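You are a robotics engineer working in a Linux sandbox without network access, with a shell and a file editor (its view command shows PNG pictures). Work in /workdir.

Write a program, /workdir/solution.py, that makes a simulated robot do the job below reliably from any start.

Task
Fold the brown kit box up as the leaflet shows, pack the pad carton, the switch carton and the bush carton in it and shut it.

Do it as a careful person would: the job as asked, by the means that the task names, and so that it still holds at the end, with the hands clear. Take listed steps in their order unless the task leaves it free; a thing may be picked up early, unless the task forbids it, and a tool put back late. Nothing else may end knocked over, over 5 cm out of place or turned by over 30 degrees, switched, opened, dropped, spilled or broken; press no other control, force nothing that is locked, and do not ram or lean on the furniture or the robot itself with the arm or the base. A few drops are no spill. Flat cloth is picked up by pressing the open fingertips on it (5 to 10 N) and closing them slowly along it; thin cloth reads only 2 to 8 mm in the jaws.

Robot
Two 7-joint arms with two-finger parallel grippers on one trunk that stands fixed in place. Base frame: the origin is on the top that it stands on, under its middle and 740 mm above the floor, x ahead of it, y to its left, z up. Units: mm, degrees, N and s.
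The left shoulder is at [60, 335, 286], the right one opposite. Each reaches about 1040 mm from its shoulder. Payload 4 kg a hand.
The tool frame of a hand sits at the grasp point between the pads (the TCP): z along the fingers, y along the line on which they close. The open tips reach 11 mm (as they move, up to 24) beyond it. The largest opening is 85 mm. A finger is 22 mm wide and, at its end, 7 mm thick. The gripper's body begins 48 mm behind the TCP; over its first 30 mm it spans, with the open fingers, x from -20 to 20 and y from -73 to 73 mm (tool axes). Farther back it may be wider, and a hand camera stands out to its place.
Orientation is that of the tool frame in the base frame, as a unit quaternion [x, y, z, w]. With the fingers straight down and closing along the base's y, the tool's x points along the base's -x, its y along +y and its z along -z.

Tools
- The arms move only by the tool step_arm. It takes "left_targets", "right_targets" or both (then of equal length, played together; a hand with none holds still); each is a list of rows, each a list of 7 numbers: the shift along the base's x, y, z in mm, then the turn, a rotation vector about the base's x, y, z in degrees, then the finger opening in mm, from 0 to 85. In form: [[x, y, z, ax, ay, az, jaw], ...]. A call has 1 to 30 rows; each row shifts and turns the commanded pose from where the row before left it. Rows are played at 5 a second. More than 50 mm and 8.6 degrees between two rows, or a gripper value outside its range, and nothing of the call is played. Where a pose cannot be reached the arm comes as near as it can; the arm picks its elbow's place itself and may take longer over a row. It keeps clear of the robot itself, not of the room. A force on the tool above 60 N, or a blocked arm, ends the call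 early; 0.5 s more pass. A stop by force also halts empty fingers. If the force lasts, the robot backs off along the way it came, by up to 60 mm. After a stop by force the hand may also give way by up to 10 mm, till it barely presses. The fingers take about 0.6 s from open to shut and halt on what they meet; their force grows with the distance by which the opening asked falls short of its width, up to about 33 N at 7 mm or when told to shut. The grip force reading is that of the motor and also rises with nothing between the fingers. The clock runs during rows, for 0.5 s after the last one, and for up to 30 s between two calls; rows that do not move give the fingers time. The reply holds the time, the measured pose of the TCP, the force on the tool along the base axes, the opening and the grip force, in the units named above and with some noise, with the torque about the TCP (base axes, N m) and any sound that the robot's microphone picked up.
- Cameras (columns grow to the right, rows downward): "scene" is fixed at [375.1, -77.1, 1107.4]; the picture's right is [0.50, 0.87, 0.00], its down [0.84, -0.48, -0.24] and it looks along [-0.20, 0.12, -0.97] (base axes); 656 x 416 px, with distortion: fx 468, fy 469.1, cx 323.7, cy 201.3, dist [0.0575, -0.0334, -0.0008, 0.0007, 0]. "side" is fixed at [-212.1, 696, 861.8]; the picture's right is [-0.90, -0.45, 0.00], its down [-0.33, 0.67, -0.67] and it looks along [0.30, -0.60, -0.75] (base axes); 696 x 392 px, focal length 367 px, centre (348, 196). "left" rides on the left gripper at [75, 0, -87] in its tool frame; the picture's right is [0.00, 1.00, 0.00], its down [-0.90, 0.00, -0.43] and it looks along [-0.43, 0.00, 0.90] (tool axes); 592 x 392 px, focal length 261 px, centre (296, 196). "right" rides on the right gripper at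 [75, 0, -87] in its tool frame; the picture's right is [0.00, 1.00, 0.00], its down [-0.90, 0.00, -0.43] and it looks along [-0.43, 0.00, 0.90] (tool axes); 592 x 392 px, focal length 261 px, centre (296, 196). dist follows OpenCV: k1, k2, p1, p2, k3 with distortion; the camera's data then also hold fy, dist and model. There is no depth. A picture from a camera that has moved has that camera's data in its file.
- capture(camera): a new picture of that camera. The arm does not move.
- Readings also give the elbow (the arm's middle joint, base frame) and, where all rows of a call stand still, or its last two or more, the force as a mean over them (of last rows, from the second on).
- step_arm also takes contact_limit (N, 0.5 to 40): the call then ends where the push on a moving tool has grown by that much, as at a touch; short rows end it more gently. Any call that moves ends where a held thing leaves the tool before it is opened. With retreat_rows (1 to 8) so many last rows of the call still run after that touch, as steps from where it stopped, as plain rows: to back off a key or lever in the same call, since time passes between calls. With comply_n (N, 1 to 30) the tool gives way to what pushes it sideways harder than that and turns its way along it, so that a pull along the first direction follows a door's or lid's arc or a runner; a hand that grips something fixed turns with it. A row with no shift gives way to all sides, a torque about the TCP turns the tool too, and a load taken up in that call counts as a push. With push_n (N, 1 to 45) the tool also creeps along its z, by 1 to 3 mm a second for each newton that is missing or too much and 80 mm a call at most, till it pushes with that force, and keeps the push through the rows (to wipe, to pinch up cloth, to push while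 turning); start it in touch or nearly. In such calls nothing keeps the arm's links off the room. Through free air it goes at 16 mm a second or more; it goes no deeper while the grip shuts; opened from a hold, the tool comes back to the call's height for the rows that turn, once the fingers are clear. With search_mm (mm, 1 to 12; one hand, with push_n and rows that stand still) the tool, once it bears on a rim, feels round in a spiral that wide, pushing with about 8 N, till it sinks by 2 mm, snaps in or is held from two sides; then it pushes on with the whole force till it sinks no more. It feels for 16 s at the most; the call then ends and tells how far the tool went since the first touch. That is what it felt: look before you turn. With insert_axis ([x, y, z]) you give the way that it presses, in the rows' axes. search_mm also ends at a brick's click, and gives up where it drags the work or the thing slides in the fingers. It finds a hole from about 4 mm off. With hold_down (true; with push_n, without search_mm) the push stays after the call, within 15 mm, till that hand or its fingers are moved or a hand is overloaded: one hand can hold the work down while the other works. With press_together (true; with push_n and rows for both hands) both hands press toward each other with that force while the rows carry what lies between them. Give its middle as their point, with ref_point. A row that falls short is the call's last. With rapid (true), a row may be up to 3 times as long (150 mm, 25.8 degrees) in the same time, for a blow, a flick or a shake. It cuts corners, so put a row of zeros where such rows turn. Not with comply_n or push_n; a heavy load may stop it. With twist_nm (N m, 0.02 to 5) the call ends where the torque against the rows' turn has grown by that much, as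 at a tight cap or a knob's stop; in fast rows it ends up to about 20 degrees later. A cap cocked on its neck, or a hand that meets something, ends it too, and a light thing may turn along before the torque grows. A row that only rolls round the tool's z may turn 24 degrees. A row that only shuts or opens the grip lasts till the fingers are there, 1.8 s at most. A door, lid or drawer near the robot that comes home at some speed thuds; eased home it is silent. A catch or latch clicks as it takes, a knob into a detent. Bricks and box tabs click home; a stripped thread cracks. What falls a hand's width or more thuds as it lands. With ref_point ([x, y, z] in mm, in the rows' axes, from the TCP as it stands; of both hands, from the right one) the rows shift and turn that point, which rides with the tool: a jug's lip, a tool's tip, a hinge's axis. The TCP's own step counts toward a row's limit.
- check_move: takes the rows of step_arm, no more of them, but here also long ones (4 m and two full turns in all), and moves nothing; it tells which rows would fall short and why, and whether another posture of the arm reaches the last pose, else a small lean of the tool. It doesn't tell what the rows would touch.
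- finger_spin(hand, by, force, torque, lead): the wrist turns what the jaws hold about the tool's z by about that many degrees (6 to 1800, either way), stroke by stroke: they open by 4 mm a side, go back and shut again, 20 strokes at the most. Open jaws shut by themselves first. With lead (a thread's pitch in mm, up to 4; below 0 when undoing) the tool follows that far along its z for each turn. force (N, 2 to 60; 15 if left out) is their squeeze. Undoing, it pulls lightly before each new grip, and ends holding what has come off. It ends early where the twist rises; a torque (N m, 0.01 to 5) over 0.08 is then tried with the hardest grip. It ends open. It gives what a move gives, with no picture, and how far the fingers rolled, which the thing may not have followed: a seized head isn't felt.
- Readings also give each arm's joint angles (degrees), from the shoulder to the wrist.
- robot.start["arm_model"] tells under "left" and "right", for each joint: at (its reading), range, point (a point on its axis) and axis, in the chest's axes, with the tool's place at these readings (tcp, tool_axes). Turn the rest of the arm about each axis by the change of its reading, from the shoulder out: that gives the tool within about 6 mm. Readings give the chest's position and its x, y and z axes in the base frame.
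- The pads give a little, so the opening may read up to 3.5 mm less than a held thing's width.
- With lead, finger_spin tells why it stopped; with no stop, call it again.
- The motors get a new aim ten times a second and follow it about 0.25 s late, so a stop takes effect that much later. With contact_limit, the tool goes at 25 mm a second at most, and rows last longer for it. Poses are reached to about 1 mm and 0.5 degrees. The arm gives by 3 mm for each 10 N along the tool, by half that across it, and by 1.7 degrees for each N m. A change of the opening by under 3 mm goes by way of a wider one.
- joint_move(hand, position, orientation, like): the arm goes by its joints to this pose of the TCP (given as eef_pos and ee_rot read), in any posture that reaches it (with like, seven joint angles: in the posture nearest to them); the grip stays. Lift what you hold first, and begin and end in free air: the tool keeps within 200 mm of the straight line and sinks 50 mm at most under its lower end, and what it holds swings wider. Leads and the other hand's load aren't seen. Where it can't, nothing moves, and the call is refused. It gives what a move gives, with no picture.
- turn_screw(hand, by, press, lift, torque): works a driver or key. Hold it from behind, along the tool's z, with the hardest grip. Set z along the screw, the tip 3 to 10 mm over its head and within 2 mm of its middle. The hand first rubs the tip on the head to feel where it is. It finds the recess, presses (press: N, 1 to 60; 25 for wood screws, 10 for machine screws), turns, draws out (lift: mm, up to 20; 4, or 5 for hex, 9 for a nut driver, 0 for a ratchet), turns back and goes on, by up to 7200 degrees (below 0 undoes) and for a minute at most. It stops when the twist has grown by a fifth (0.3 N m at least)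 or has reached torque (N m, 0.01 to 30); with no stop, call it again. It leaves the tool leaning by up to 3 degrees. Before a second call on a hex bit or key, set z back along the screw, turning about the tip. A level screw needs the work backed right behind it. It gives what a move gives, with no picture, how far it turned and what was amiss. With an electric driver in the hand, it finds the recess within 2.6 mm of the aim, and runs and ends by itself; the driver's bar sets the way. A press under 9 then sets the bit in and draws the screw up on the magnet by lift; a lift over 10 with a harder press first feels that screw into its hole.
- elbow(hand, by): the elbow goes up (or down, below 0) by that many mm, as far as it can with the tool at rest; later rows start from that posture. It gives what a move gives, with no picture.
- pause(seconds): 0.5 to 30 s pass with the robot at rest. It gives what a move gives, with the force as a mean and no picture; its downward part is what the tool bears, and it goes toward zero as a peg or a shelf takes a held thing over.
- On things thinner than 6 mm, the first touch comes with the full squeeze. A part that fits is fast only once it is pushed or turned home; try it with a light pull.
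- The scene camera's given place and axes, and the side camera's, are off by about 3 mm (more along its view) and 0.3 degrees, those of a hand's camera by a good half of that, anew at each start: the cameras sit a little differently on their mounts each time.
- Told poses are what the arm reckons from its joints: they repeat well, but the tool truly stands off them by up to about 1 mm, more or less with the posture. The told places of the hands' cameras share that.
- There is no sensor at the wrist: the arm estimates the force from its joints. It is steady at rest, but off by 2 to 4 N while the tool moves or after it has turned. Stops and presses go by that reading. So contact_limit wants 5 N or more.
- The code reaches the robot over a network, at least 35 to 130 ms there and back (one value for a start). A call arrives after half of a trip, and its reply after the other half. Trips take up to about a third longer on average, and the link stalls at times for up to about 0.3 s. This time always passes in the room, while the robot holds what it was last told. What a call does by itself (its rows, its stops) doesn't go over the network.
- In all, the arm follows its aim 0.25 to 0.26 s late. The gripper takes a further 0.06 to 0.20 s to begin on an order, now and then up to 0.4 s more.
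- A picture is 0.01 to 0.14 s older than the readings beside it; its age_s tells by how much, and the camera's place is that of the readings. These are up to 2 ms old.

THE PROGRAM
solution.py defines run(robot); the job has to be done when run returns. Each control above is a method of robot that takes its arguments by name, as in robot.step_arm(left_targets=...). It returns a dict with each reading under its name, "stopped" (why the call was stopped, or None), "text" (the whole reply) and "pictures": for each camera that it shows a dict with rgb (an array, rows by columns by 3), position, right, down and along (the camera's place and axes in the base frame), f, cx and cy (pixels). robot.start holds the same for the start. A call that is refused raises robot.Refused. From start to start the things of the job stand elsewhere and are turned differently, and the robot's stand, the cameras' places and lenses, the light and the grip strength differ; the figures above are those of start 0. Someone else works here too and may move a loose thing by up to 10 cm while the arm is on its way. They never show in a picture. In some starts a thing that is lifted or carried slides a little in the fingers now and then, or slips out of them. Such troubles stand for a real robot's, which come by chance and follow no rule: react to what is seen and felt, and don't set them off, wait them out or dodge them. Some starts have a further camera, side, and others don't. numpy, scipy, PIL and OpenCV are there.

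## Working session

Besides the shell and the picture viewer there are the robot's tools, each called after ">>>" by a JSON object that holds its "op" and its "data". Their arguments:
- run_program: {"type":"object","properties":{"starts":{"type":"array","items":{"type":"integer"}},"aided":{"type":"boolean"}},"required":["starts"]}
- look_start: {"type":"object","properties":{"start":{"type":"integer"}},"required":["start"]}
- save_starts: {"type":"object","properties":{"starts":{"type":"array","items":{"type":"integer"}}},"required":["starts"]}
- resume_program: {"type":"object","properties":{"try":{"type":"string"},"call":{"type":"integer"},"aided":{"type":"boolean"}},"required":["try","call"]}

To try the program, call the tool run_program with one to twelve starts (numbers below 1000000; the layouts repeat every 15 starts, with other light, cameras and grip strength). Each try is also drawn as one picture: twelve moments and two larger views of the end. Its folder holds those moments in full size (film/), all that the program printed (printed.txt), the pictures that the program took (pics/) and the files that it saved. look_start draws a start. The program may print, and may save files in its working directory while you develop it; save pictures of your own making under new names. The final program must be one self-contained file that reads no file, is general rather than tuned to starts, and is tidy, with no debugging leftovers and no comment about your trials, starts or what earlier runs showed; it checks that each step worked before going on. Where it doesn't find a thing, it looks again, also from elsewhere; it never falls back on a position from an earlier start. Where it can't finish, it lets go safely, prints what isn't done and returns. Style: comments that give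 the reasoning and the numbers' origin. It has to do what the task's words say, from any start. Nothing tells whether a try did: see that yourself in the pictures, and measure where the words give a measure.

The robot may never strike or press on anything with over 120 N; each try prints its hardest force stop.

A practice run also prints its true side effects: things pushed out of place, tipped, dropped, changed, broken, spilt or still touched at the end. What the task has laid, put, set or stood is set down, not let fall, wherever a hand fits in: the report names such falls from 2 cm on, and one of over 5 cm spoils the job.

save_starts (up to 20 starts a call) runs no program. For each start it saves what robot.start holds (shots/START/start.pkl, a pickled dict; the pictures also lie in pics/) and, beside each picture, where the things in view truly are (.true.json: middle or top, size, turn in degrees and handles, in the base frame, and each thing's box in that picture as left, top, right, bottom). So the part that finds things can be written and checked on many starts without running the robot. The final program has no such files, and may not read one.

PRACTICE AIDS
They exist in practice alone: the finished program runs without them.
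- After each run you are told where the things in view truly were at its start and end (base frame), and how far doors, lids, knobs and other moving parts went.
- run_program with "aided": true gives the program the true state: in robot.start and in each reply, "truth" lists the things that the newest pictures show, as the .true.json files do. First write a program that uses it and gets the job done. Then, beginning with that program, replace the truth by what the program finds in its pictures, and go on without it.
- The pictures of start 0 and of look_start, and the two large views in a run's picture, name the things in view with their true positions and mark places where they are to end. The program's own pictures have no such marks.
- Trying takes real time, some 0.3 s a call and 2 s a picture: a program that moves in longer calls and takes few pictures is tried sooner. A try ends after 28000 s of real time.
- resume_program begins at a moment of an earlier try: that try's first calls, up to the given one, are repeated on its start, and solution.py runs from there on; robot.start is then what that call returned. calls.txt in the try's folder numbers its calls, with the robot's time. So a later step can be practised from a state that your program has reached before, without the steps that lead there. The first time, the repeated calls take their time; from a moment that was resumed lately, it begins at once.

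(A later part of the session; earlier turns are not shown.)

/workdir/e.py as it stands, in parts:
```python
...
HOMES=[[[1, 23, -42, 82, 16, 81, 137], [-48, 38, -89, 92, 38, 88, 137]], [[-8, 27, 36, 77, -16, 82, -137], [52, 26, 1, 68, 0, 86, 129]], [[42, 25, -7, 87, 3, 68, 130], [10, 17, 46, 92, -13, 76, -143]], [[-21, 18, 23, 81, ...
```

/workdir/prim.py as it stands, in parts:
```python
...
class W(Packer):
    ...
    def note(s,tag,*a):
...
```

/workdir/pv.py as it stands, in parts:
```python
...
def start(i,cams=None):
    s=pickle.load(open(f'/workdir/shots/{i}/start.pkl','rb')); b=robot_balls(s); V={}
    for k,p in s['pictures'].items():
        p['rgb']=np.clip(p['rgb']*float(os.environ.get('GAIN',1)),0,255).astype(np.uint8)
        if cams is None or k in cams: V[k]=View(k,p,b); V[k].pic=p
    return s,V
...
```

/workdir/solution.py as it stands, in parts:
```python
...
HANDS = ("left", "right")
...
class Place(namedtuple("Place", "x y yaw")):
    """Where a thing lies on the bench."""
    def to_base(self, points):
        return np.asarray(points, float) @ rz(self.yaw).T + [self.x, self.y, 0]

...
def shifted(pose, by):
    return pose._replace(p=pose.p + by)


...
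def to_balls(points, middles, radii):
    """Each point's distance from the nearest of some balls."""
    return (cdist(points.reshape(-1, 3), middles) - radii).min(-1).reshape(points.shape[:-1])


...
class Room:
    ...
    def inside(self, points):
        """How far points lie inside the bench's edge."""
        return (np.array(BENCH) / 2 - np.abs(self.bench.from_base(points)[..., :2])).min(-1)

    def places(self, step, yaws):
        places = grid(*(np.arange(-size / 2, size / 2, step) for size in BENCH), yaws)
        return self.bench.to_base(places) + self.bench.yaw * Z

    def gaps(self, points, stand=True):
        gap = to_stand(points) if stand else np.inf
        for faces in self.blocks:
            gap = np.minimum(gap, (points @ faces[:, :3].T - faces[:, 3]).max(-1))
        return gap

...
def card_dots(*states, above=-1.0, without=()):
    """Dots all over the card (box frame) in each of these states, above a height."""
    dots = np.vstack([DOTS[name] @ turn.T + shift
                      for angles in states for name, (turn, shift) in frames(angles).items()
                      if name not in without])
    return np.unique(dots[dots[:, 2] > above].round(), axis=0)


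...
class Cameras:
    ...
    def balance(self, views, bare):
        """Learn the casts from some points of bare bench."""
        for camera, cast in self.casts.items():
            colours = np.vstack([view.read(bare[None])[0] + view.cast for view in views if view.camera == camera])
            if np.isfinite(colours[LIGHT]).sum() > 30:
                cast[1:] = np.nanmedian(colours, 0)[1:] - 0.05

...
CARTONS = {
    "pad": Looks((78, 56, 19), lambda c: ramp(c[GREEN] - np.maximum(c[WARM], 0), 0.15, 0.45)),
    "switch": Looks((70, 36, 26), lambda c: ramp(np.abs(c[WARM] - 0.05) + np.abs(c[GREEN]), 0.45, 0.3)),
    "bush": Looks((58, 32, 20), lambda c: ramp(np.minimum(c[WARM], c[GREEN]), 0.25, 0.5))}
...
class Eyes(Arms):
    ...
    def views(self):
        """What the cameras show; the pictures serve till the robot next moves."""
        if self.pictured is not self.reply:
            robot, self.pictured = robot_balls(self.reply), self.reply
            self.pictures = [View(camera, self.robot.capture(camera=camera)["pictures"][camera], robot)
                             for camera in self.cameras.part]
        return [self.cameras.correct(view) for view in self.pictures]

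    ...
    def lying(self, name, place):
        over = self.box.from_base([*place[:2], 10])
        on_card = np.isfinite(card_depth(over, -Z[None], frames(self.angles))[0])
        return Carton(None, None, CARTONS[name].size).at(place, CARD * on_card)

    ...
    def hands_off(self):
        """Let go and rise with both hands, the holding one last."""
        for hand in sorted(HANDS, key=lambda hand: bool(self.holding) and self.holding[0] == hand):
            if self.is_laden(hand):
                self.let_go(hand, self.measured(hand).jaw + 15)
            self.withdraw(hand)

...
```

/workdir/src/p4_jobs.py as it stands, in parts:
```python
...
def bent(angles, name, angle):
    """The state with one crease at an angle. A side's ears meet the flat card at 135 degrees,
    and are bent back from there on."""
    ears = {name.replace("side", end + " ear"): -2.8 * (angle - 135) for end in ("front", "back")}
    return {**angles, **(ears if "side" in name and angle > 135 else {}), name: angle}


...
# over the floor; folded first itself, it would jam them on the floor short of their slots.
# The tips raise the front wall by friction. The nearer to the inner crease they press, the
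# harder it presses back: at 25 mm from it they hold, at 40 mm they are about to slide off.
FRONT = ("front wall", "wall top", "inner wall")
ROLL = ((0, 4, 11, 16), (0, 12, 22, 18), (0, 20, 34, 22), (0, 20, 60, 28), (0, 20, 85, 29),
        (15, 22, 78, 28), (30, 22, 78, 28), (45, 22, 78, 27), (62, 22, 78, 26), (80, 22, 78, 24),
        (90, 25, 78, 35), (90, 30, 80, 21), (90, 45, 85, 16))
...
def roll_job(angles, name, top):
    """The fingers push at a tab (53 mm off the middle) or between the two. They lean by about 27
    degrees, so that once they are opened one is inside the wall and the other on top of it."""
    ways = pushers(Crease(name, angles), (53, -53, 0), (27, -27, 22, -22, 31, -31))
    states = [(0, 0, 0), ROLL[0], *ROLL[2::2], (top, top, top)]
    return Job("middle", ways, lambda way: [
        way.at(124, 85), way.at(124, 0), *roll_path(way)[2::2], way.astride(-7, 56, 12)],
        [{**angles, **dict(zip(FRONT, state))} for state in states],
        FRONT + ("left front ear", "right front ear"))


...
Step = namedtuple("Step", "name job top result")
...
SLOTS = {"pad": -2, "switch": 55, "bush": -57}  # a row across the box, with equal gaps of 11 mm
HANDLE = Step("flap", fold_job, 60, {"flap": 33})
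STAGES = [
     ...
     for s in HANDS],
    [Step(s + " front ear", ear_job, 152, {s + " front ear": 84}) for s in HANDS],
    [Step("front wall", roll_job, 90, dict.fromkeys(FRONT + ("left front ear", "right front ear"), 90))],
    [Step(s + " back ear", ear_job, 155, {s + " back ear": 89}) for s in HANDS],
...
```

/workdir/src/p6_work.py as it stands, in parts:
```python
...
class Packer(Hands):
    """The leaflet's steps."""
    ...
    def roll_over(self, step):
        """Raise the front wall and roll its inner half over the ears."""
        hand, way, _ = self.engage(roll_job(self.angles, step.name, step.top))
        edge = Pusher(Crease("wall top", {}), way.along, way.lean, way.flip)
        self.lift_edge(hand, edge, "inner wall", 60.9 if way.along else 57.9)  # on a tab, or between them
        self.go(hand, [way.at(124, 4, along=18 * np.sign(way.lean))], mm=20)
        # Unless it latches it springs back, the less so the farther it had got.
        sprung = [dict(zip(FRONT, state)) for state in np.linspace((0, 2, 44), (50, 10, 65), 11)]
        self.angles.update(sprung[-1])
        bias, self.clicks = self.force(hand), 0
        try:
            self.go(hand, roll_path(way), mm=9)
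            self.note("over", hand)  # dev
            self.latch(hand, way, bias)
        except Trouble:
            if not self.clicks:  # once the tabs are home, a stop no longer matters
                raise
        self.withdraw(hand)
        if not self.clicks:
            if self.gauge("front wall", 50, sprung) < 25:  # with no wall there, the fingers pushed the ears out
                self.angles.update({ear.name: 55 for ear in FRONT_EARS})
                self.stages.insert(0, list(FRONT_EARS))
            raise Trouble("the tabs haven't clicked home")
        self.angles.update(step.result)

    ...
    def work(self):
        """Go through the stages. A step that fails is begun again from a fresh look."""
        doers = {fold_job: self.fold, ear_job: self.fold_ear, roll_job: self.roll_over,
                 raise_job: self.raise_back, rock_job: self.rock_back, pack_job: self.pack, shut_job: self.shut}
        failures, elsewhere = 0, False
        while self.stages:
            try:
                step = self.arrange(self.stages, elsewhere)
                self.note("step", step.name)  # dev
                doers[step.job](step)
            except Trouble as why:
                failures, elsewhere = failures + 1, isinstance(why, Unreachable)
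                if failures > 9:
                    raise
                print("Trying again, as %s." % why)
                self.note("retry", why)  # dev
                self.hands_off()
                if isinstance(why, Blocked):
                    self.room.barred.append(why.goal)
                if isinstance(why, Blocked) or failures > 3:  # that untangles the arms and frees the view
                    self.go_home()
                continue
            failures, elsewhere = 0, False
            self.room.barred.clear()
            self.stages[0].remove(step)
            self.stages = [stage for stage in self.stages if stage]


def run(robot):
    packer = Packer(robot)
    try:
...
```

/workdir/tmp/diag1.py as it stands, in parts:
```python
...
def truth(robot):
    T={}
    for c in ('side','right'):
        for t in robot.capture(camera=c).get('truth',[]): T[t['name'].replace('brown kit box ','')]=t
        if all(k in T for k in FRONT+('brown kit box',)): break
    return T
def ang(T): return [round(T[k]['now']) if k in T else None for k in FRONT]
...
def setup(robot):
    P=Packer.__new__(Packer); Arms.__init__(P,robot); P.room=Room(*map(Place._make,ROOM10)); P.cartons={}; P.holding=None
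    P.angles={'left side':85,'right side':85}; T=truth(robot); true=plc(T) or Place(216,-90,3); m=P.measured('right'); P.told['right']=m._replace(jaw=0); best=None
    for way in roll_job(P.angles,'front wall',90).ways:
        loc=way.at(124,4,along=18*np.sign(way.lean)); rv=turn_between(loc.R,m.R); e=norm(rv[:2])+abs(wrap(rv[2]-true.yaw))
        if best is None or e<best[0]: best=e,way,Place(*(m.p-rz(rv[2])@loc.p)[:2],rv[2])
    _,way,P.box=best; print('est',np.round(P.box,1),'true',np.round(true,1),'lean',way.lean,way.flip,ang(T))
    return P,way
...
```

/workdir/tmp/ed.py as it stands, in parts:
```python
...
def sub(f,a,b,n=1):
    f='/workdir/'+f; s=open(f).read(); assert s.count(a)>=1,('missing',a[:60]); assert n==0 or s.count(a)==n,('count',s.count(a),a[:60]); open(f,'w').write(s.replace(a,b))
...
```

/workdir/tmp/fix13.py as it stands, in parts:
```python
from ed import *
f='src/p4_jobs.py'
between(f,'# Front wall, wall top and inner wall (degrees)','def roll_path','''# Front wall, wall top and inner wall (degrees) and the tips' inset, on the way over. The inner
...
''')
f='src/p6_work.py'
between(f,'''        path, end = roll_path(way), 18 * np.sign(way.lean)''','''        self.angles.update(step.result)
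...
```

```bash
cd /workdir && ./py - <<'EOF'
from ed import *
f='src/p4_jobs.py'
sub(f,'''    [Step(s + " front ear", ear_job, 152, {s + " front ear": 84}) for s in HANDS],
''','''    FRONT_EARS,
''')
sub(f,'''HANDLE = Step(''','''FRONT_EARS = [Step(s + " front ear", ear_job, 152, {s + " front ear": 84}) for s in HANDS]
HANDLE = Step(''')
f='src/p6_work.py'
sub(f,'''for state in np.linspace((0, 2, 44), (50, 10, 65), 11)]''','''
                  for state in [(0, 0, 0), (0, 2, 20), *np.linspace((0, 2, 44), (50, 10, 65), 11)]]''')
sub(f,'''dict(zip(FRONT, state)) 
''','''dict(zip(FRONT, state))
''')
sub(f,'''        failures, elsewhere = 0, False
        while self.stages:''','''        failures, elsewhere, fewest = 0, False, np.inf
        while self.stages:''')
sub(f,'''            failures, elsewhere = 0, False
            self.room.barred.clear()
            self.stages[0].remove(step)
            self.stages = [stage for stage in self.stages if stage]
''','''            self.room.barred.clear()
            self.stages[0].remove(step)
            self.stages = [stage for stage in self.stages if stage]
            left, elsewhere = sum(map(len, self.stages)), False
            if left < fewest:  # a step that had to be done over is no progress
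                failures, fewest = 0, left
''')
EOF
cat > tmp/diag4.py <<'EOF'
def run(robot):
    global roll_path
    Q,way=setup(robot); T={}
    robot.start['pictures']={}
    for c in ('scene','side','left','right'):
        r=robot.capture(camera=c); robot.start['pictures'][c]=r['pictures'][c]; T.update({t['name']:t for t in r['truth']})
    P=Packer(robot); P.room,P.box=Q.room,Q.box; P.home=dict(zip(HANDS,map(np.array,HOME10)))
    P.angles={'inner wall':16}
    for s in HANDS: P.angles.update({s+' side':89,s+' front ear':84,s+' back ear':-30}); P.told[s]=P.told[s]._replace(jaw=0)
    for n in CARTONS: t=T[n+' carton']; P.cartons[n]=P.lying(n,Place(*t['centre'][:2],t['yaw']))
    bare=P.room.places(25,[0])*[1,1,0]
    P.cameras.balance(P.views(),bare[np.min([P.room.inside(bare),P.room.gaps(bare),to_balls(bare,P.box.to_base(card_dots({})),0)],0)>30])
    P.stages=P.stages[2:]; P.hands_off()
    def say(w): T=truth(robot); print(w,ang(T),[round(T[k]['now']) for k in sorted(T) if 'front ear' in k],'model',[round(P.angles.get(k,0)) for k in FRONT],P.clicks)
    rp,la,ro,n=roll_path,P.latch,P.roll_over,[0]
    go=P.go
    def go2(h,path,**k):
        if n[0]==1 and len(path)==len(ROLL) and k=={'mm':9}: path=path[:5]+[shifted(path[4],45*Z)]+path[7:]
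        go(h,path,**k)
    def latch(*a):
        say('over')
        if n[0]!=2: la(*a)
    def roll(step):
        n[0]+=1
        try: ro(step)
        finally: say('after')
        raise KeyboardInterrupt
    P.go,P.latch,P.roll_over=go2,latch,roll
    try: P.work()
    except KeyboardInterrupt: P.hands_off()
EOF
./final; cp solution.py tmp/final_072.py; ./py -c "
L=open('/workdir/e.py').readlines(); exec(L[3]); print('HOME10=',HOMES[10])" > tmp/home.py; cat tmp/home.py; cat tmp/final_072.py tmp/diag1.py tmp/home.py tmp/diag4.py > solution.py; sed -n '/def roll_over/,/def latch/p' tmp/final_072.py
```

```text
2548 solution.py
HOME10= [[30, 15, 53, 91, -12, 80, -156], [8, 23, -33, 83, 12, 78, 139]]
    def roll_over(self, step):
        """Raise the front wall and roll its inner half over the ears."""
        hand, way, _ = self.engage(roll_job(self.angles, step.name, step.top))
        edge = Pusher(Crease("wall top", {}), way.along, way.lean, way.flip)
        self.lift_edge(hand, edge, "inner wall", 60.9 if way.along else 57.9)  # on a tab, or between them
        self.go(hand, [way.at(124, 4, along=18 * np.sign(way.lean))], mm=20)
        # Unless it latches it springs back, the less so the farther it had got.
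        sprung = [dict(zip(FRONT, state))
                  for state in [(0, 0, 0), (0, 2, 20), *np.linspace((0, 2, 44), (50, 10, 65), 11)]]
        self.angles.update(sprung[-1])
        bias, self.clicks = self.force(hand), 0
        try:
            self.go(hand, roll_path(way), mm=9)
            self.latch(hand, way, bias)
        except Trouble:
            if not self.clicks:  # once the tabs are home, a stop no longer matters
                raise
        self.withdraw(hand)
        if not self.clicks:
            if self.gauge("front wall", 50, sprung) < 25:  # with no wall there, the fingers pushed the ears out
                self.angles.update({ear.name: 55 for ear in FRONT_EARS})
                self.stages.insert(0, list(FRONT_EARS))
            raise Trouble("the tabs haven't clicked home")
        self.angles.update(step.result)

    def latch(self, hand, way, bias):
```

>>> {"op": "resume_program", "data": {"try": "066_start205", "call": 270, "aided": true}}

```text
start 205: the program ran to its end; ended at 710 s after 183 calls; force stops 0; side effects: none; picture: runs/072_start205/film.png
truly, at the start (base frame, mm): brown kit box middle [55.0, 159.0, 2.0], turned 3.0 degrees; pad carton middle [79.0, -111.0, 10.0], turned -3.0 degrees; brown kit box inside top [55.0, 161.0, 3.0], turned 3.0 degrees; switch carton middle [156.0, -178.0, 13.0], turned -178.0 degrees; bush carton middle [215.0, -42.0, 10.0], turned -39.0 degrees; brown kit box right front ear middle [184.0, 54.0, 2.0], turned to -0.0 degrees (shut 90.0, open 0.0); brown kit box right side middle [178.0, 166.0, 2.0], turned to 0.0 degrees (shut 90.0, open 0.0); brown kit box right back ear middle [172.0, 278.0, 2.0], turned to 0.0 degrees (shut 90.0, open 0.0); brown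 kit box inner wall middle [64.0, -13.0, 2.0], turned to -0.0 degrees (shut 90.0, open 0.0); brown kit box wall top middle [63.0, 17.0, 2.0], turned to -0.0 degrees (shut 90.0, open 0.0); brown kit box front wall middle [61.0, 46.0, 2.0], turned to -0.0 degrees (shut 90.0, open 0.0); brown kit box right lid wing middle [156.0, 390.0, 2.0], turned to 0.0 degrees (shut 90.0, open 0.0)
truly, at the end (base frame, mm): brown kit box middle [218.0, -100.0, 2.0], turned 3.0 degrees; pad carton middle [-59.0, -146.0, 10.0], turned -2.0 degrees; brown kit box inside top [218.0, -99.0, 3.0], turned 3.0 degrees; switch carton middle [-160.0, -246.0, 13.0], turned 136.0 degrees; bush carton middle [-260.0, -295.0, 10.0], turned 6.0 degrees; brown kit box wall top middle [222.0, -184.0, 54.0], turned to 91.2 degrees (shut 90.0, open 0.0); brown kit box inner wall middle [222.0, -180.0, 28.0], turned to 88.0 degrees (shut 90.0, open 0.0); brown kit box front wall middle [222.0, -187.0, 28.0], turned to 89.5 degrees (shut 90.0, open 0.0); brown kit box left front ear middle [155.0, -187.0, 28.0], turned to 89.6 degrees (shut 90.0, open 0.0); brown kit box back wall middle [213.0, 13.0, 2.0], turned to 0.1 degrees (shut 90.0, open 0.0); brown kit box left side middle [122.0, -105.0, 28.0], turned to 89.5 degrees (shut 90.0, open 0.0); brown kit box right front ear middle [289.0, -181.0, 28.0], turned to 89.6 degrees (shut 90.0, open 0.0); brown kit box left back ear middle [103.0, 3.0, 28.0], turned to -28.9 degrees (shut 90.0, open 0.0); brown kit box right side middle [315.0, -96.0, 28.0], turned to 89.7 degrees (shut 90.0, open 0.0); brown kit box right back ear middle [326.0, 12.0, 28.0], turned to -32.4 degrees (shut 90.0, open 0.0); brown kit box lid middle [209.0, 121.0, 2.0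], turned to -0.1 degrees (shut 90.0, open 0.0)
truly, parts that move: brown kit box right front ear turns from 90 (shut) to 0 (open) degrees: -0 at the start, -0 to 146.5 on the way, 89.6 at the end; brown kit box right side turns from 90 (shut) to 0 (open) degrees: 0 at the start, 0 to 90.8 on the way, 89.7 at the end; brown kit box right back ear turns from 90 (shut) to 0 (open) degrees: 0 at the start, -32.6 to 0 on the way, -32.4 at the end; brown kit box inner wall turns from 90 (shut) to 0 (open) degrees: -0 at the start, -0 to 127.5 on the way, 88 at the end; brown kit box wall top turns from 90 (shut) to 0 (open) degrees: -0 at the start, -0 to 92.3 on the way, 91.2 at the end; brown kit box front wall turns from 90 (shut) to 0 (open) degrees: -0 at the start, -0 to 90.6 on the way, 89.5 at the end; brown kit box right lid wing turns from 90 (shut) to 0 (open) degrees: 0 at the start, 0 to 0 on the way, 0 at the end; brown kit box back wall turns from 90 (shut) to 0 (open) degrees: 0.2 at the start, 0 to 0.3 on the way, 0.1 at the end
est [221.2 -97.    3.2] true [221. -98.   4.] lean -27 1 [0, 2, 16]
over [1, 2, 42] [82, 84] model [50, 10, 65] 0
after [0, 2, 42] [82, 67] model [0, 2, 20] 0
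Trying again, as the tabs haven't clicked home.
over [90, 13, 109] [90, 90] model [50, 10, 65] 0
after [45, 3, 54] [86, 86] model [40, 8, 61] 0
Trying again, as the tabs haven't clicked home.
over [90, 12, 111] [90, 90] model [50, 10, 65] 0
after [90, 91, 88] [90, 90] model [90, 90, 90] 2
```

```bash
cd /workdir && ./py - <<'EOF'
from ed import *
sub('src/p6_work.py','''        # Unless it latches it springs back, the less so the farther it had got.
''','''        # Unless the wall latches, its creases spring back to about half of how far they were bent.
''')
sub('src/p4_jobs.py','''# The tips raise the front wall by friction. The nearer to the inner crease they press, the
# harder it presses back: at 25 mm from it they hold, at 40 mm they are about to slide off.
''','''# The tips raise the front wall by friction, so they stay some 25 mm from the inner crease till
# it stands: there the card presses back hard, and half its width is left for them to slide on.
''')
EOF
./final; cp solution.py tmp/final_073.py; cp -r src tmp/src_ctx12b; grep -c "note(\|# dev\|truth" solution.py; awk 'length>120' solution.py | wc -l; tail -45 solution.py
```

```text
2548 solution.py
0
0
        ajar = itertools.product(range(16, 90, 2), range(10, 60, 7), [64])
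        down = [(89, lid, 88 if lid > 80 else 55) for lid in range(60, 97)]
        self.inspect("lid", 91, 85, [{**self.angles, **dict(zip(LID, state))} for state in [*ajar, *down]])

    def work(self):
        """Go through the stages. A step that fails is begun again from a fresh look."""
        doers = {fold_job: self.fold, ear_job: self.fold_ear, roll_job: self.roll_over,
                 raise_job: self.raise_back, rock_job: self.rock_back, pack_job: self.pack, shut_job: self.shut}
        failures, elsewhere, fewest = 0, False, np.inf
        while self.stages:
            try:
                step = self.arrange(self.stages, elsewhere)
                doers[step.job](step)
            except Trouble as why:
                failures, elsewhere = failures + 1, isinstance(why, Unreachable)
                if failures > 9:
                    raise
                print("Trying again, as %s." % why)
                self.hands_off()
                if isinstance(why, Blocked):
                    self.room.barred.append(why.goal)
                if isinstance(why, Blocked) or failures > 3:  # that untangles the arms and frees the view
                    self.go_home()
                continue
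            self.room.barred.clear()
            self.stages[0].remove(step)
            self.stages = [stage for stage in self.stages if stage]
            left, elsewhere = sum(map(len, self.stages)), False
            if left < fewest:  # a step that had to be done over is no progress
                failures, fewest = 0, left


def run(robot):
    packer = Packer(robot)
    try:
        packer.survey()
        packer.work()
        packer.go_home()
        print("The box is folded, packed and shut.")
    except Exception as why:  # whatever the fault, the hands have to let go
        left = dict.fromkeys(step.name + " carton" * (step.job is pack_job)
                             for stage in packer.stages for step in stage if step.job is not rock_job)
        print("Giving up: %s. Not done: %s." % (why, ", ".join(left) or "the arms' way home"))
        with contextlib.suppress(robot.Refused):
            packer.hands_off()
```

>>> {"op": "run_program", "data": {"starts": [220,209,207,215,218,221]}}

```text
start 220: the program ran to its end; ended at 1247 s after 716 calls; force stops 0; side effects: none; picture: runs/073_start220/film.png
truly, at the start (base frame, mm): brown kit box middle [55.0, 159.0, 2.0], turned 3.0 degrees; pad carton middle [79.0, -111.0, 10.0], turned -3.0 degrees; brown kit box inside top [55.0, 161.0, 3.0], turned 3.0 degrees; switch carton middle [156.0, -178.0, 13.0], turned -178.0 degrees; bush carton middle [215.0, -42.0, 10.0], turned -39.0 degrees; brown kit box right back ear middle [172.0, 278.0, 2.0], turned to 0.0 degrees (shut 90.0, open 0.0); brown kit box right lid wing middle [156.0, 390.0, 2.0], turned to 0.0 degrees (shut 90.0, open 0.0)
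truly, at the end (base frame, mm): brown kit box right back ear middle [247.0, -123.0, 28.0], turned to 89.5 degrees (shut 90.0, open 0.0); brown kit box back wall middle [204.0, -71.0, 28.0], turned to 87.7 degrees (shut 90.0, open 0.0); brown kit box right lid wing middle [203.0, -194.0, 32.0], turned to 94.7 degrees (shut 90.0, open 0.0); brown kit box right side middle [205.0, -201.0, 28.0], turned to 89.7 degrees (shut 90.0, open 0.0); brown kit box lid middle [145.0, -125.0, 53.0], turned to 93.3 degrees (shut 90.0, open 0.0)
truly, parts that move: brown kit box right back ear turns from 90 (shut) to 0 (open) degrees: 0 at the start, -62.8 to 150.3 on the way, 89.5 at the end; brown kit box right lid wing turns from 90 (shut) to 0 (open) degrees: 0 at the start, -0.5 to 163.5 on the way, 94.7 at the end; brown kit box left side turns from 90 (shut) to 0 (open) degrees: 0 at the start, 0 to 152.2 on the way, 89.5 at the end; brown kit box left back ear turns from 90 (shut) to 0 (open) degrees: 0 at the start, -49.4 to 150.7 on the way, 89.6 at the end; brown kit box left front ear turns from 90 (shut) to 0 (open) degrees: -0 at the start, -49.4 to 142.9 on the way, 89.6 at the end; brown kit box left lid wing turns from 90 (shut) to 0 (open) degrees: 0 at the start, 0 to 161.5 on the way, 93.5 at the end; brown kit box back wall turns from 90 (shut) to 0 (open) degrees: -0 at the start, -0.3 to 90.5 on the way, 87.7 at the end; brown kit box front wall turns from 90 (shut) to 0 (open) degrees: -0 at the start, -0.1 to 90.6 on the way, 89.5 at the end
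Trying again, as the bush carton or the box isn't where it was.
The box is folded, packed and shut.

start 209: the program ran to its end; ended at 1076 s after 644 calls; force stops 0; side effects: none; picture: runs/073_start209/film.png
truly, at the start (base frame, mm): brown kit box middle [259.0, 337.0, 2.0], turned 135.0 degrees; pad carton middle [569.0, 566.0, 10.0], turned -11.0 degrees; brown kit box inside top [258.0, 336.0, 3.0], turned 135.0 degrees; switch carton middle [304.0, 617.0, 13.0], turned 110.0 degrees; bush carton middle [398.0, 576.0, 10.0], turned -79.0 degrees; leaflet middle [407.0, 44.0, 133.0], turned -152.0 degrees; brown kit box left back ear middle [267.0, 170.0, 2.0], turned to 0.0 degrees (shut 90.0, open 0.0); brown kit box inner wall middle [380.0, 459.0, 2.0], turned to -0.0 degrees (shut 90.0, open 0.0); brown kit box wall top middle [360.0, 438.0, 2.0], turned to -0.0 degrees (shut 90.0, open 0.0); brown kit box left side middle [346.0, 250.0, 2.0], turned to 0.0 degrees (shut 90.0, open 0.0); brown kit box left lid wing middle [180.0, 98.0, 2.0], turned to 0.0 degrees (shut 90.0, open 0.0); brown kit box front wall middle [339.0, 417.0, 2.0], turned to -0.0 degrees (shut 90.0, open 0.0); brown kit box right front ear middle [251.0, 503.0, 2.0], turned to -0.0 degrees (shut 90.0, open 0.0); brown kit box left front ear middle [425.0, 330.0, 2.0], turned to -0.0 degrees (shut 90.0, open 0.0); brown kit box back wall middle [179.0, 256.0, 2.0], turned to -0.0 degrees (shut 90.0, open 0.0); brown kit box lid middle [103.0, 180.0, 2.0], turned to 0.0 degrees (shut 90.0, open 0.0)
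truly, at the end (base frame, mm): brown kit box middle [290.0, 260.0, 2.0], turned -39.0 degrees; brown kit box inside top [291.0, 261.0, 3.0], turned -39.0 degrees; leaflet middle [407.0, 44.0, 133.0], turned -152.0 degrees; brown kit box right lid wing middle [363.0, 206.0, 34.0], turned to 92.4 degrees (shut 90.0, open 0.0); brown kit box right side middle [365.0, 199.0, 28.0], turned to 89.8 degrees (shut 90.0, open 0.0); brown kit box wall top middle [238.0, 194.0, 55.0], turned to 87.7 degrees (shut 90.0, open 0.0); brown kit box lid flap middle [243.0, 201.0, 32.0], turned to 87.2 degrees (shut 90.0, open 0.0); brown kit box front wall middle [236.0, 192.0, 28.0], turned to 89.5 degrees (shut 90.0, open 0.0); brown kit box inner wall middle [240.0, 197.0, 29.0], turned to 91.5 degrees (shut 90.0, open 0.0); brown kit box lid middle [294.0, 265.0, 54.0], turned to 92.6 degrees (shut 90.0, open 0.0); brown kit box right back ear middle [395.0, 283.0, 28.0], turned to 89.5 degrees (shut 90.0, open 0.0); brown kit box back wall middle [345.0, 328.0, 28.0], turned to 87.6 degrees (shut 90.0, open 0.0); brown kit box left lid wing middle [221.0, 319.0, 34.0], turned to 93.6 degrees (shut 90.0, open 0.0); brown kit box left side middle [214.0, 320.0, 28.0], turned to 89.3 degrees (shut 90.0, open 0.0)
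truly, parts that move: brown kit box left back ear turns from 90 (shut) to 0 (open) degrees: 0 at the start, -57.6 to 151.9 on the way, 89.5 at the end; brown kit box inner wall turns from 90 (shut) to 0 (open) degrees: -0 at the start, -0 to 124.7 on the way, 91.5 at the end; brown kit box wall top turns from 90 (shut) to 0 (open) degrees: -0 at the start, -0 to 90.9 on the way, 87.7 at the end; brown kit box left side turns from 90 (shut) to 0 (open) degrees: 0 at the start, 0 to 154.7 on the way, 89.3 at the end; brown kit box left lid wing turns from 90 (shut) to 0 (open) degrees: 0 at the start, 0 to 161.9 on the way, 93.6 at the end; brown kit box front wall turns from 90 (shut) to 0 (open) degrees: -0 at the start, -0.1 to 90.6 on the way, 89.5 at the end; brown kit box right front ear turns from 90 (shut) to 0 (open) degrees: -0 at the start, -58.7 to 146.8 on the way, 89.6 at the end; brown kit box left front ear turns from 90 (shut) to 0 (open) degrees: -0 at the start, -57.6 to 144.5 on the way, 89.6 at the end
The box is folded, packed and shut.

start 207: the program ran to its end; ended at 1044 s after 621 calls; force stops 0; side effects: none; picture: runs/073_start207/film.png
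truly, at the start (base frame, mm): brown kit box middle [102.0, 167.0, 2.0], turned -5.0 degrees; pad carton middle [50.0, -113.0, 10.0], turned 151.0 degrees; brown kit box inside top [102.0, 169.0, 3.0], turned -5.0 degrees; switch carton middle [136.0, -211.0, 13.0], turned 3.0 degrees; bush carton middle [219.0, -101.0, 10.0], turned 162.0 degrees; brown kit box right back ear middle [235.0, 268.0, 2.0], turned to 0.0 degrees (shut 90.0, open 0.0); brown kit box right side middle [225.0, 156.0, 2.0], turned to 0.0 degrees (shut 90.0, open 0.0); brown kit box right lid wing middle [235.0, 381.0, 2.0], turned to 0.0 degrees (shut 90.0, open 0.0); brown kit box right front ear middle [214.0, 44.0, 2.0], turned to -0.0 degrees (shut 90.0, open 0.0); brown kit box back wall middle [112.0, 280.0, 2.0], turned to -0.0 degrees (shut 90.0, open 0.0); brown kit box lid middle [122.0, 388.0, 2.0], turned to 0.0 degrees (shut 90.0, open 0.0)
truly, at the end (base frame, mm): brown kit box left side middle [177.0, 198.0, 28.0], turned to 89.3 degrees (shut 90.0, open 0.0); brown kit box back wall middle [212.0, 73.0, 28.0], turned to 87.6 degrees (shut 90.0, open 0.0); brown kit box lid middle [140.0, 108.0, 54.0], turned to 92.7 degrees (shut 90.0, open 0.0); brown kit box wall top middle [59.0, 148.0, 55.0], turned to 84.9 degrees (shut 90.0, open 0.0); brown kit box lid flap middle [66.0, 145.0, 32.0], turned to 87.1 degrees (shut 90.0, open 0.0); brown kit box inner wall middle [62.0, 147.0, 29.0], turned to 94.3 degrees (shut 90.0, open 0.0); brown kit box front wall middle [56.0, 150.0, 28.0], turned to 89.5 degrees (shut 90.0, open 0.0); brown kit box right lid wing middle [97.0, 29.0, 33.0], turned to 95.4 degrees (shut 90.0, open 0.0); brown kit box right side middle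 [91.0, 25.0, 28.0], turned to 89.6 degrees (shut 90.0, open 0.0)
truly, parts that move: brown kit box right back ear turns from 90 (shut) to 0 (open) degrees: 0 at the start, -58.3 to 149.3 on the way, 89.5 at the end; brown kit box right side turns from 90 (shut) to 0 (open) degrees: 0 at the start, 0 to 154.8 on the way, 89.6 at the end; brown kit box right lid wing turns from 90 (shut) to 0 (open) degrees: 0 at the start, 0 to 164.9 on the way, 95.4 at the end; brown kit box right front ear turns from 90 (shut) to 0 (open) degrees: -0 at the start, -58.3 to 145.5 on the way, 89.6 at the end; brown kit box back wall turns from 90 (shut) to 0 (open) degrees: -0 at the start, -0.1 to 90.5 on the way, 87.6 at the end; brown kit box lid turns from 90 (shut) to 0 (open) degrees: 0 at the start, -0.9 to 92.7 on the way, 92.7 at the end; brown kit box inner wall turns from 90 (shut) to 0 (open) degrees: -0 at the start, -0 to 126.4 on the way, 94.3 at the end; brown kit box wall top turns from 90 (shut) to 0 (open) degrees: -0 at the start, -0 to 87.6 on the way, 84.9 at the end
Trying again, as the switch carton didn't get to its place.
The box is folded, packed and shut.

start 215: the program ran to its end; ended at 1109 s after 628 calls; force stops 0; side effects: none; picture: runs/073_start215/film.png
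truly, at the start (base frame, mm): brown kit box middle [260.0, 400.0, 2.0], turned 152.0 degrees; pad carton middle [543.0, 404.0, 10.0], turned 116.0 degrees; brown kit box inside top [259.0, 399.0, 3.0], turned 152.0 degrees; switch carton middle [492.0, 511.0, 13.0], turned -149.0 degrees; bush carton middle [467.0, 696.0, 10.0], turned -20.0 degrees; leaflet middle [401.0, 95.0, 133.0], turned -131.0 degrees; brown kit box inner wall middle [342.0, 552.0, 2.0], turned to -0.0 degrees (shut 90.0, open 0.0); brown kit box wall top middle [328.0, 526.0, 2.0], turned to -0.0 degrees (shut 90.0, open 0.0); brown kit box front wall middle [314.0, 500.0, 2.0], turned to -0.0 degrees (shut 90.0, open 0.0); brown kit box left front ear middle [422.0, 441.0, 2.0], turned to -0.0 degrees (shut 90.0, open 0.0); brown kit box right front ear middle [205.0, 558.0, 2.0], turned to -0.0 degrees (shut 90.0, open 0.0); brown kit box left lid wing middle [252.0, 149.0, 2.0], turned to 0.0 degrees (shut 90.0, open 0.0); brown kit box left back ear middle [314.0, 243.0, 2.0], turned to 0.0 degrees (shut 90.0, open 0.0); brown kit box left side middle [368.0, 342.0, 2.0], turned to 0.0 degrees (shut 90.0, open 0.0); brown kit box right side middle [151.0, 459.0, 2.0], turned to 0.0 degrees (shut 90.0, open 0.0); brown kit box lid flap middle [105.0, 115.0, 2.0], turned to 0.0 degrees (shut 90.0, open 0.0)
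truly, at the end (base frame, mm): brown kit box middle [254.0, 308.0, 2.0], turned 3.0 degrees; brown kit box inside top [254.0, 310.0, 3.0], turned 3.0 degrees; leaflet middle [401.0, 95.0, 133.0], turned -131.0 degrees; brown kit box wall top middle [258.0, 225.0, 55.0], turned to 88.9 degrees (shut 90.0, open 0.0); brown kit box front wall middle [258.0, 221.0, 28.0], turned to 89.5 degrees (shut 90.0, open 0.0); brown kit box inner wall middle [258.0, 229.0, 29.0], turned to 90.3 degrees (shut 90.0, open 0.0); brown kit box lid flap middle [258.0, 233.0, 32.0], turned to 87.1 degrees (shut 90.0, open 0.0); brown kit box back wall middle [250.0, 396.0, 28.0], turned to 87.6 degrees (shut 90.0, open 0.0); brown kit box right lid wing middle [345.0, 316.0, 34.0], turned to 93.3 degrees (shut 90.0, open 0.0); brown kit box right side middle [351.0, 313.0, 28.0], turned to 89.7 degrees (shut 90.0, open 0.0); brown kit box lid middle [254.0, 315.0, 54.0], turned to 92.6 degrees (shut 90.0, open 0.0)
truly, parts that move: brown kit box inner wall turns from 90 (shut) to 0 (open) degrees: -0 at the start, -0 to 121.8 on the way, 90.3 at the end; brown kit box wall top turns from 90 (shut) to 0 (open) degrees: -0 at the start, -0 to 91 on the way, 88.9 at the end; brown kit box front wall turns from 90 (shut) to 0 (open) degrees: -0 at the start, -0.1 to 90.6 on the way, 89.5 at the end; brown kit box left front ear turns from 90 (shut) to 0 (open) degrees: -0 at the start, -27.9 to 145 on the way, 89.6 at the end; brown kit box right front ear turns from 90 (shut) to 0 (open) degrees: -0 at the start, -67.2 to 143.8 on the way, 89.6 at the end; brown kit box left lid wing turns from 90 (shut) to 0 (open) degrees: 0 at the start, 0 to 161.2 on the way, 93.6 at the end; brown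 kit box left back ear turns from 90 (shut) to 0 (open) degrees: 0 at the start, -27.9 to 153.1 on the way, 89.5 at the end; brown kit box left side turns from 90 (shut) to 0 (open) degrees: 0 at the start, 0 to 147 on the way, 89.3 at the end
The box is folded, packed and shut.

start 218: the program ran to its end; ended at 1030 s after 603 calls; force stops 0; side effects: none; picture: runs/073_start218/film.png
truly, at the start (base frame, mm): brown kit box middle [190.0, 145.0, 2.0], turned -24.0 degrees; pad carton middle [162.0, -244.0, 10.0], turned 0.0 degrees; brown kit box inside top [191.0, 146.0, 3.0], turned -24.0 degrees; switch carton middle [184.0, -125.0, 13.0], turned -37.0 degrees; bush carton middle [280.0, -118.0, 10.0], turned 89.0 degrees; brown kit box right back ear middle [348.0, 198.0, 2.0], turned to 0.0 degrees (shut 90.0, open 0.0); brown kit box right side middle [303.0, 95.0, 2.0], turned to 0.0 degrees (shut 90.0, open 0.0); brown kit box right lid wing middle [384.0, 305.0, 2.0], turned to 0.0 degrees (shut 90.0, open 0.0); brown kit box back wall middle [236.0, 248.0, 2.0], turned to -0.0 degrees (shut 90.0, open 0.0); brown kit box right front ear middle [257.0, -8.0, 2.0], turned to -0.0 degrees (shut 90.0, open 0.0); brown kit box lid middle [279.0, 347.0, 2.0], turned to -0.0 degrees (shut 90.0, open 0.0); brown kit box front wall middle [144.0, 41.0, 2.0], turned to -0.0 degrees (shut 90.0, open 0.0); brown kit box lid flap middle [321.0, 442.0, 2.0], turned to 0.0 degrees (shut 90.0, open 0.0)
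truly, at the end (base frame, mm): brown kit box middle [208.0, 163.0, 2.0], turned -168.0 degrees; brown kit box left lid wing middle [298.0, 178.0, 33.0], turned to 93.0 degrees (shut 90.0, open 0.0); brown kit box left side middle [303.0, 183.0, 28.0], turned to 89.6 degrees (shut 90.0, open 0.0); brown kit box lid middle [210.0, 156.0, 53.0], turned to 93.2 degrees (shut 90.0, open 0.0); brown kit box back wall middle [226.0, 77.0, 28.0], turned to 87.7 degrees (shut 90.0, open 0.0); brown kit box wall top middle [191.0, 245.0, 55.0], turned to 84.7 degrees (shut 90.0, open 0.0); brown kit box lid flap middle [193.0, 237.0, 30.0], turned to 86.6 degrees (shut 90.0, open 0.0); brown kit box inner wall middle [192.0, 241.0, 29.0], turned to 94.4 degrees (shut 90.0, open 0.0); brown kit box front wall middle [191.0, 248.0, 28.0], turned to 89.5 degrees (shut 90.0, open 0.0); brown kit box right side middle [114.0, 143.0, 28.0], turned to 89.9 degrees (shut 90.0, open 0.0)
truly, parts that move: brown kit box right back ear turns from 90 (shut) to 0 (open) degrees: 0 at the start, -68.5 to 151.3 on the way, 89.5 at the end; brown kit box right side turns from 90 (shut) to 0 (open) degrees: 0 at the start, 0 to 157.9 on the way, 89.9 at the end; brown kit box right lid wing turns from 90 (shut) to 0 (open) degrees: 0 at the start, 0 to 166 on the way, 95.9 at the end; brown kit box back wall turns from 90 (shut) to 0 (open) degrees: -0 at the start, -0.1 to 90.5 on the way, 87.7 at the end; brown kit box right front ear turns from 90 (shut) to 0 (open) degrees: -0 at the start, -68.5 to 147.6 on the way, 89.6 at the end; brown kit box lid turns from 90 (shut) to 0 (open) degrees: -0 at the start, -0.9 to 93.2 on the way, 93.2 at the end; brown kit box front wall turns from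 90 (shut) to 0 (open) degrees: -0 at the start, -0.1 to 90.6 on the way, 89.5 at the end; brown kit box lid flap turns from 90 (shut) to 0 (open) degrees: 0 at the start, -0.9 to 108.5 on the way, 86.6 at the end
The box is folded, packed and shut.

start 221: the program ran to its end; ended at 913 s after 539 calls; force stops 0; side effects: none; picture: runs/073_start221/film.png
truly, at the start (base frame, mm): brown kit box middle [314.0, 388.0, 2.0], turned 108.0 degrees; pad carton middle [601.0, 575.0, 10.0], turned 160.0 degrees; brown kit box inside top [312.0, 387.0, 3.0], turned 108.0 degrees; switch carton middle [396.0, 738.0, 13.0], turned -76.0 degrees; bush carton middle [430.0, 632.0, 10.0], turned -24.0 degrees; leaflet middle [502.0, 101.0, 133.0], turned -133.0 degrees; brown kit box right front ear middle [383.0, 540.0, 2.0], turned to -0.0 degrees (shut 90.0, open 0.0); brown kit box inner wall middle [478.0, 441.0, 2.0], turned to -0.0 degrees (shut 90.0, open 0.0); brown kit box wall top middle [450.0, 432.0, 2.0], turned to -0.0 degrees (shut 90.0, open 0.0); brown kit box front wall middle [422.0, 423.0, 2.0], turned to -0.0 degrees (shut 90.0, open 0.0); brown kit box right side middle [276.0, 505.0, 2.0], turned to 0.0 degrees (shut 90.0, open 0.0); brown kit box left side middle [352.0, 271.0, 2.0], turned to 0.0 degrees (shut 90.0, open 0.0); brown kit box left back ear middle [245.0, 236.0, 2.0], turned to 0.0 degrees (shut 90.0, open 0.0); brown kit box left front ear middle [459.0, 306.0, 2.0], turned to -0.0 degrees (shut 90.0, open 0.0); brown kit box left lid wing middle [135.0, 211.0, 2.0], turned to 0.0 degrees (shut 90.0, open 0.0); brown kit box right back ear middle [169.0, 470.0, 2.0], turned to 0.0 degrees (shut 90.0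, open 0.0)
truly, at the end (base frame, mm): brown kit box middle [286.0, 315.0, 2.0], turned 23.0 degrees; brown kit box inside top [285.0, 317.0, 3.0], turned 23.0 degrees; leaflet middle [502.0, 101.0, 133.0], turned -133.0 degrees; brown kit box wall top middle [318.0, 238.0, 55.0], turned to 88.2 degrees (shut 90.0, open 0.0); brown kit box front wall middle [319.0, 235.0, 28.0], turned to 89.5 degrees (shut 90.0, open 0.0); brown kit box inner wall middle [316.0, 242.0, 29.0], turned to 91.0 degrees (shut 90.0, open 0.0); brown kit box lid flap middle [315.0, 246.0, 31.0], turned to 87.0 degrees (shut 90.0, open 0.0); brown kit box right lid wing middle [368.0, 354.0, 33.0], turned to 94.3 degrees (shut 90.0, open 0.0); brown kit box right side middle [375.0, 353.0, 28.0], turned to 89.9 degrees (shut 90.0, open 0.0); brown kit box lid middle [283.0, 322.0, 54.0], turned to 92.7 degrees (shut 90.0, open 0.0); brown kit box back wall middle [252.0, 396.0, 28.0], turned to 87.6 degrees (shut 90.0, open 0.0); brown kit box left side middle [196.0, 278.0, 28.0], turned to 89.3 degrees (shut 90.0, open 0.0)
truly, parts that move: brown kit box right front ear turns from 90 (shut) to 0 (open) degrees: -0 at the start, -66.4 to 144.1 on the way, 89.6 at the end; brown kit box inner wall turns from 90 (shut) to 0 (open) degrees: -0 at the start, -0 to 125.3 on the way, 91 at the end; brown kit box wall top turns from 90 (shut) to 0 (open) degrees: -0 at the start, -0 to 91.3 on the way, 88.2 at the end; brown kit box front wall turns from 90 (shut) to 0 (open) degrees: -0 at the start, -0.1 to 90.6 on the way, 89.5 at the end; brown kit box right side turns from 90 (shut) to 0 (open) degrees: 0 at the start, 0 to 157.3 on the way, 89.9 at the end; brown kit box left side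 turns from 90 (shut) to 0 (open) degrees: 0 at the start, 0 to 155.6 on the way, 89.3 at the end; brown kit box left back ear turns from 90 (shut) to 0 (open) degrees: 0 at the start, -60.7 to 152.2 on the way, 89.5 at the end; brown kit box left front ear turns from 90 (shut) to 0 (open) degrees: -0 at the start, -60.8 to 146.2 on the way, 89.6 at the end
The box is folded, packed and shut.
```

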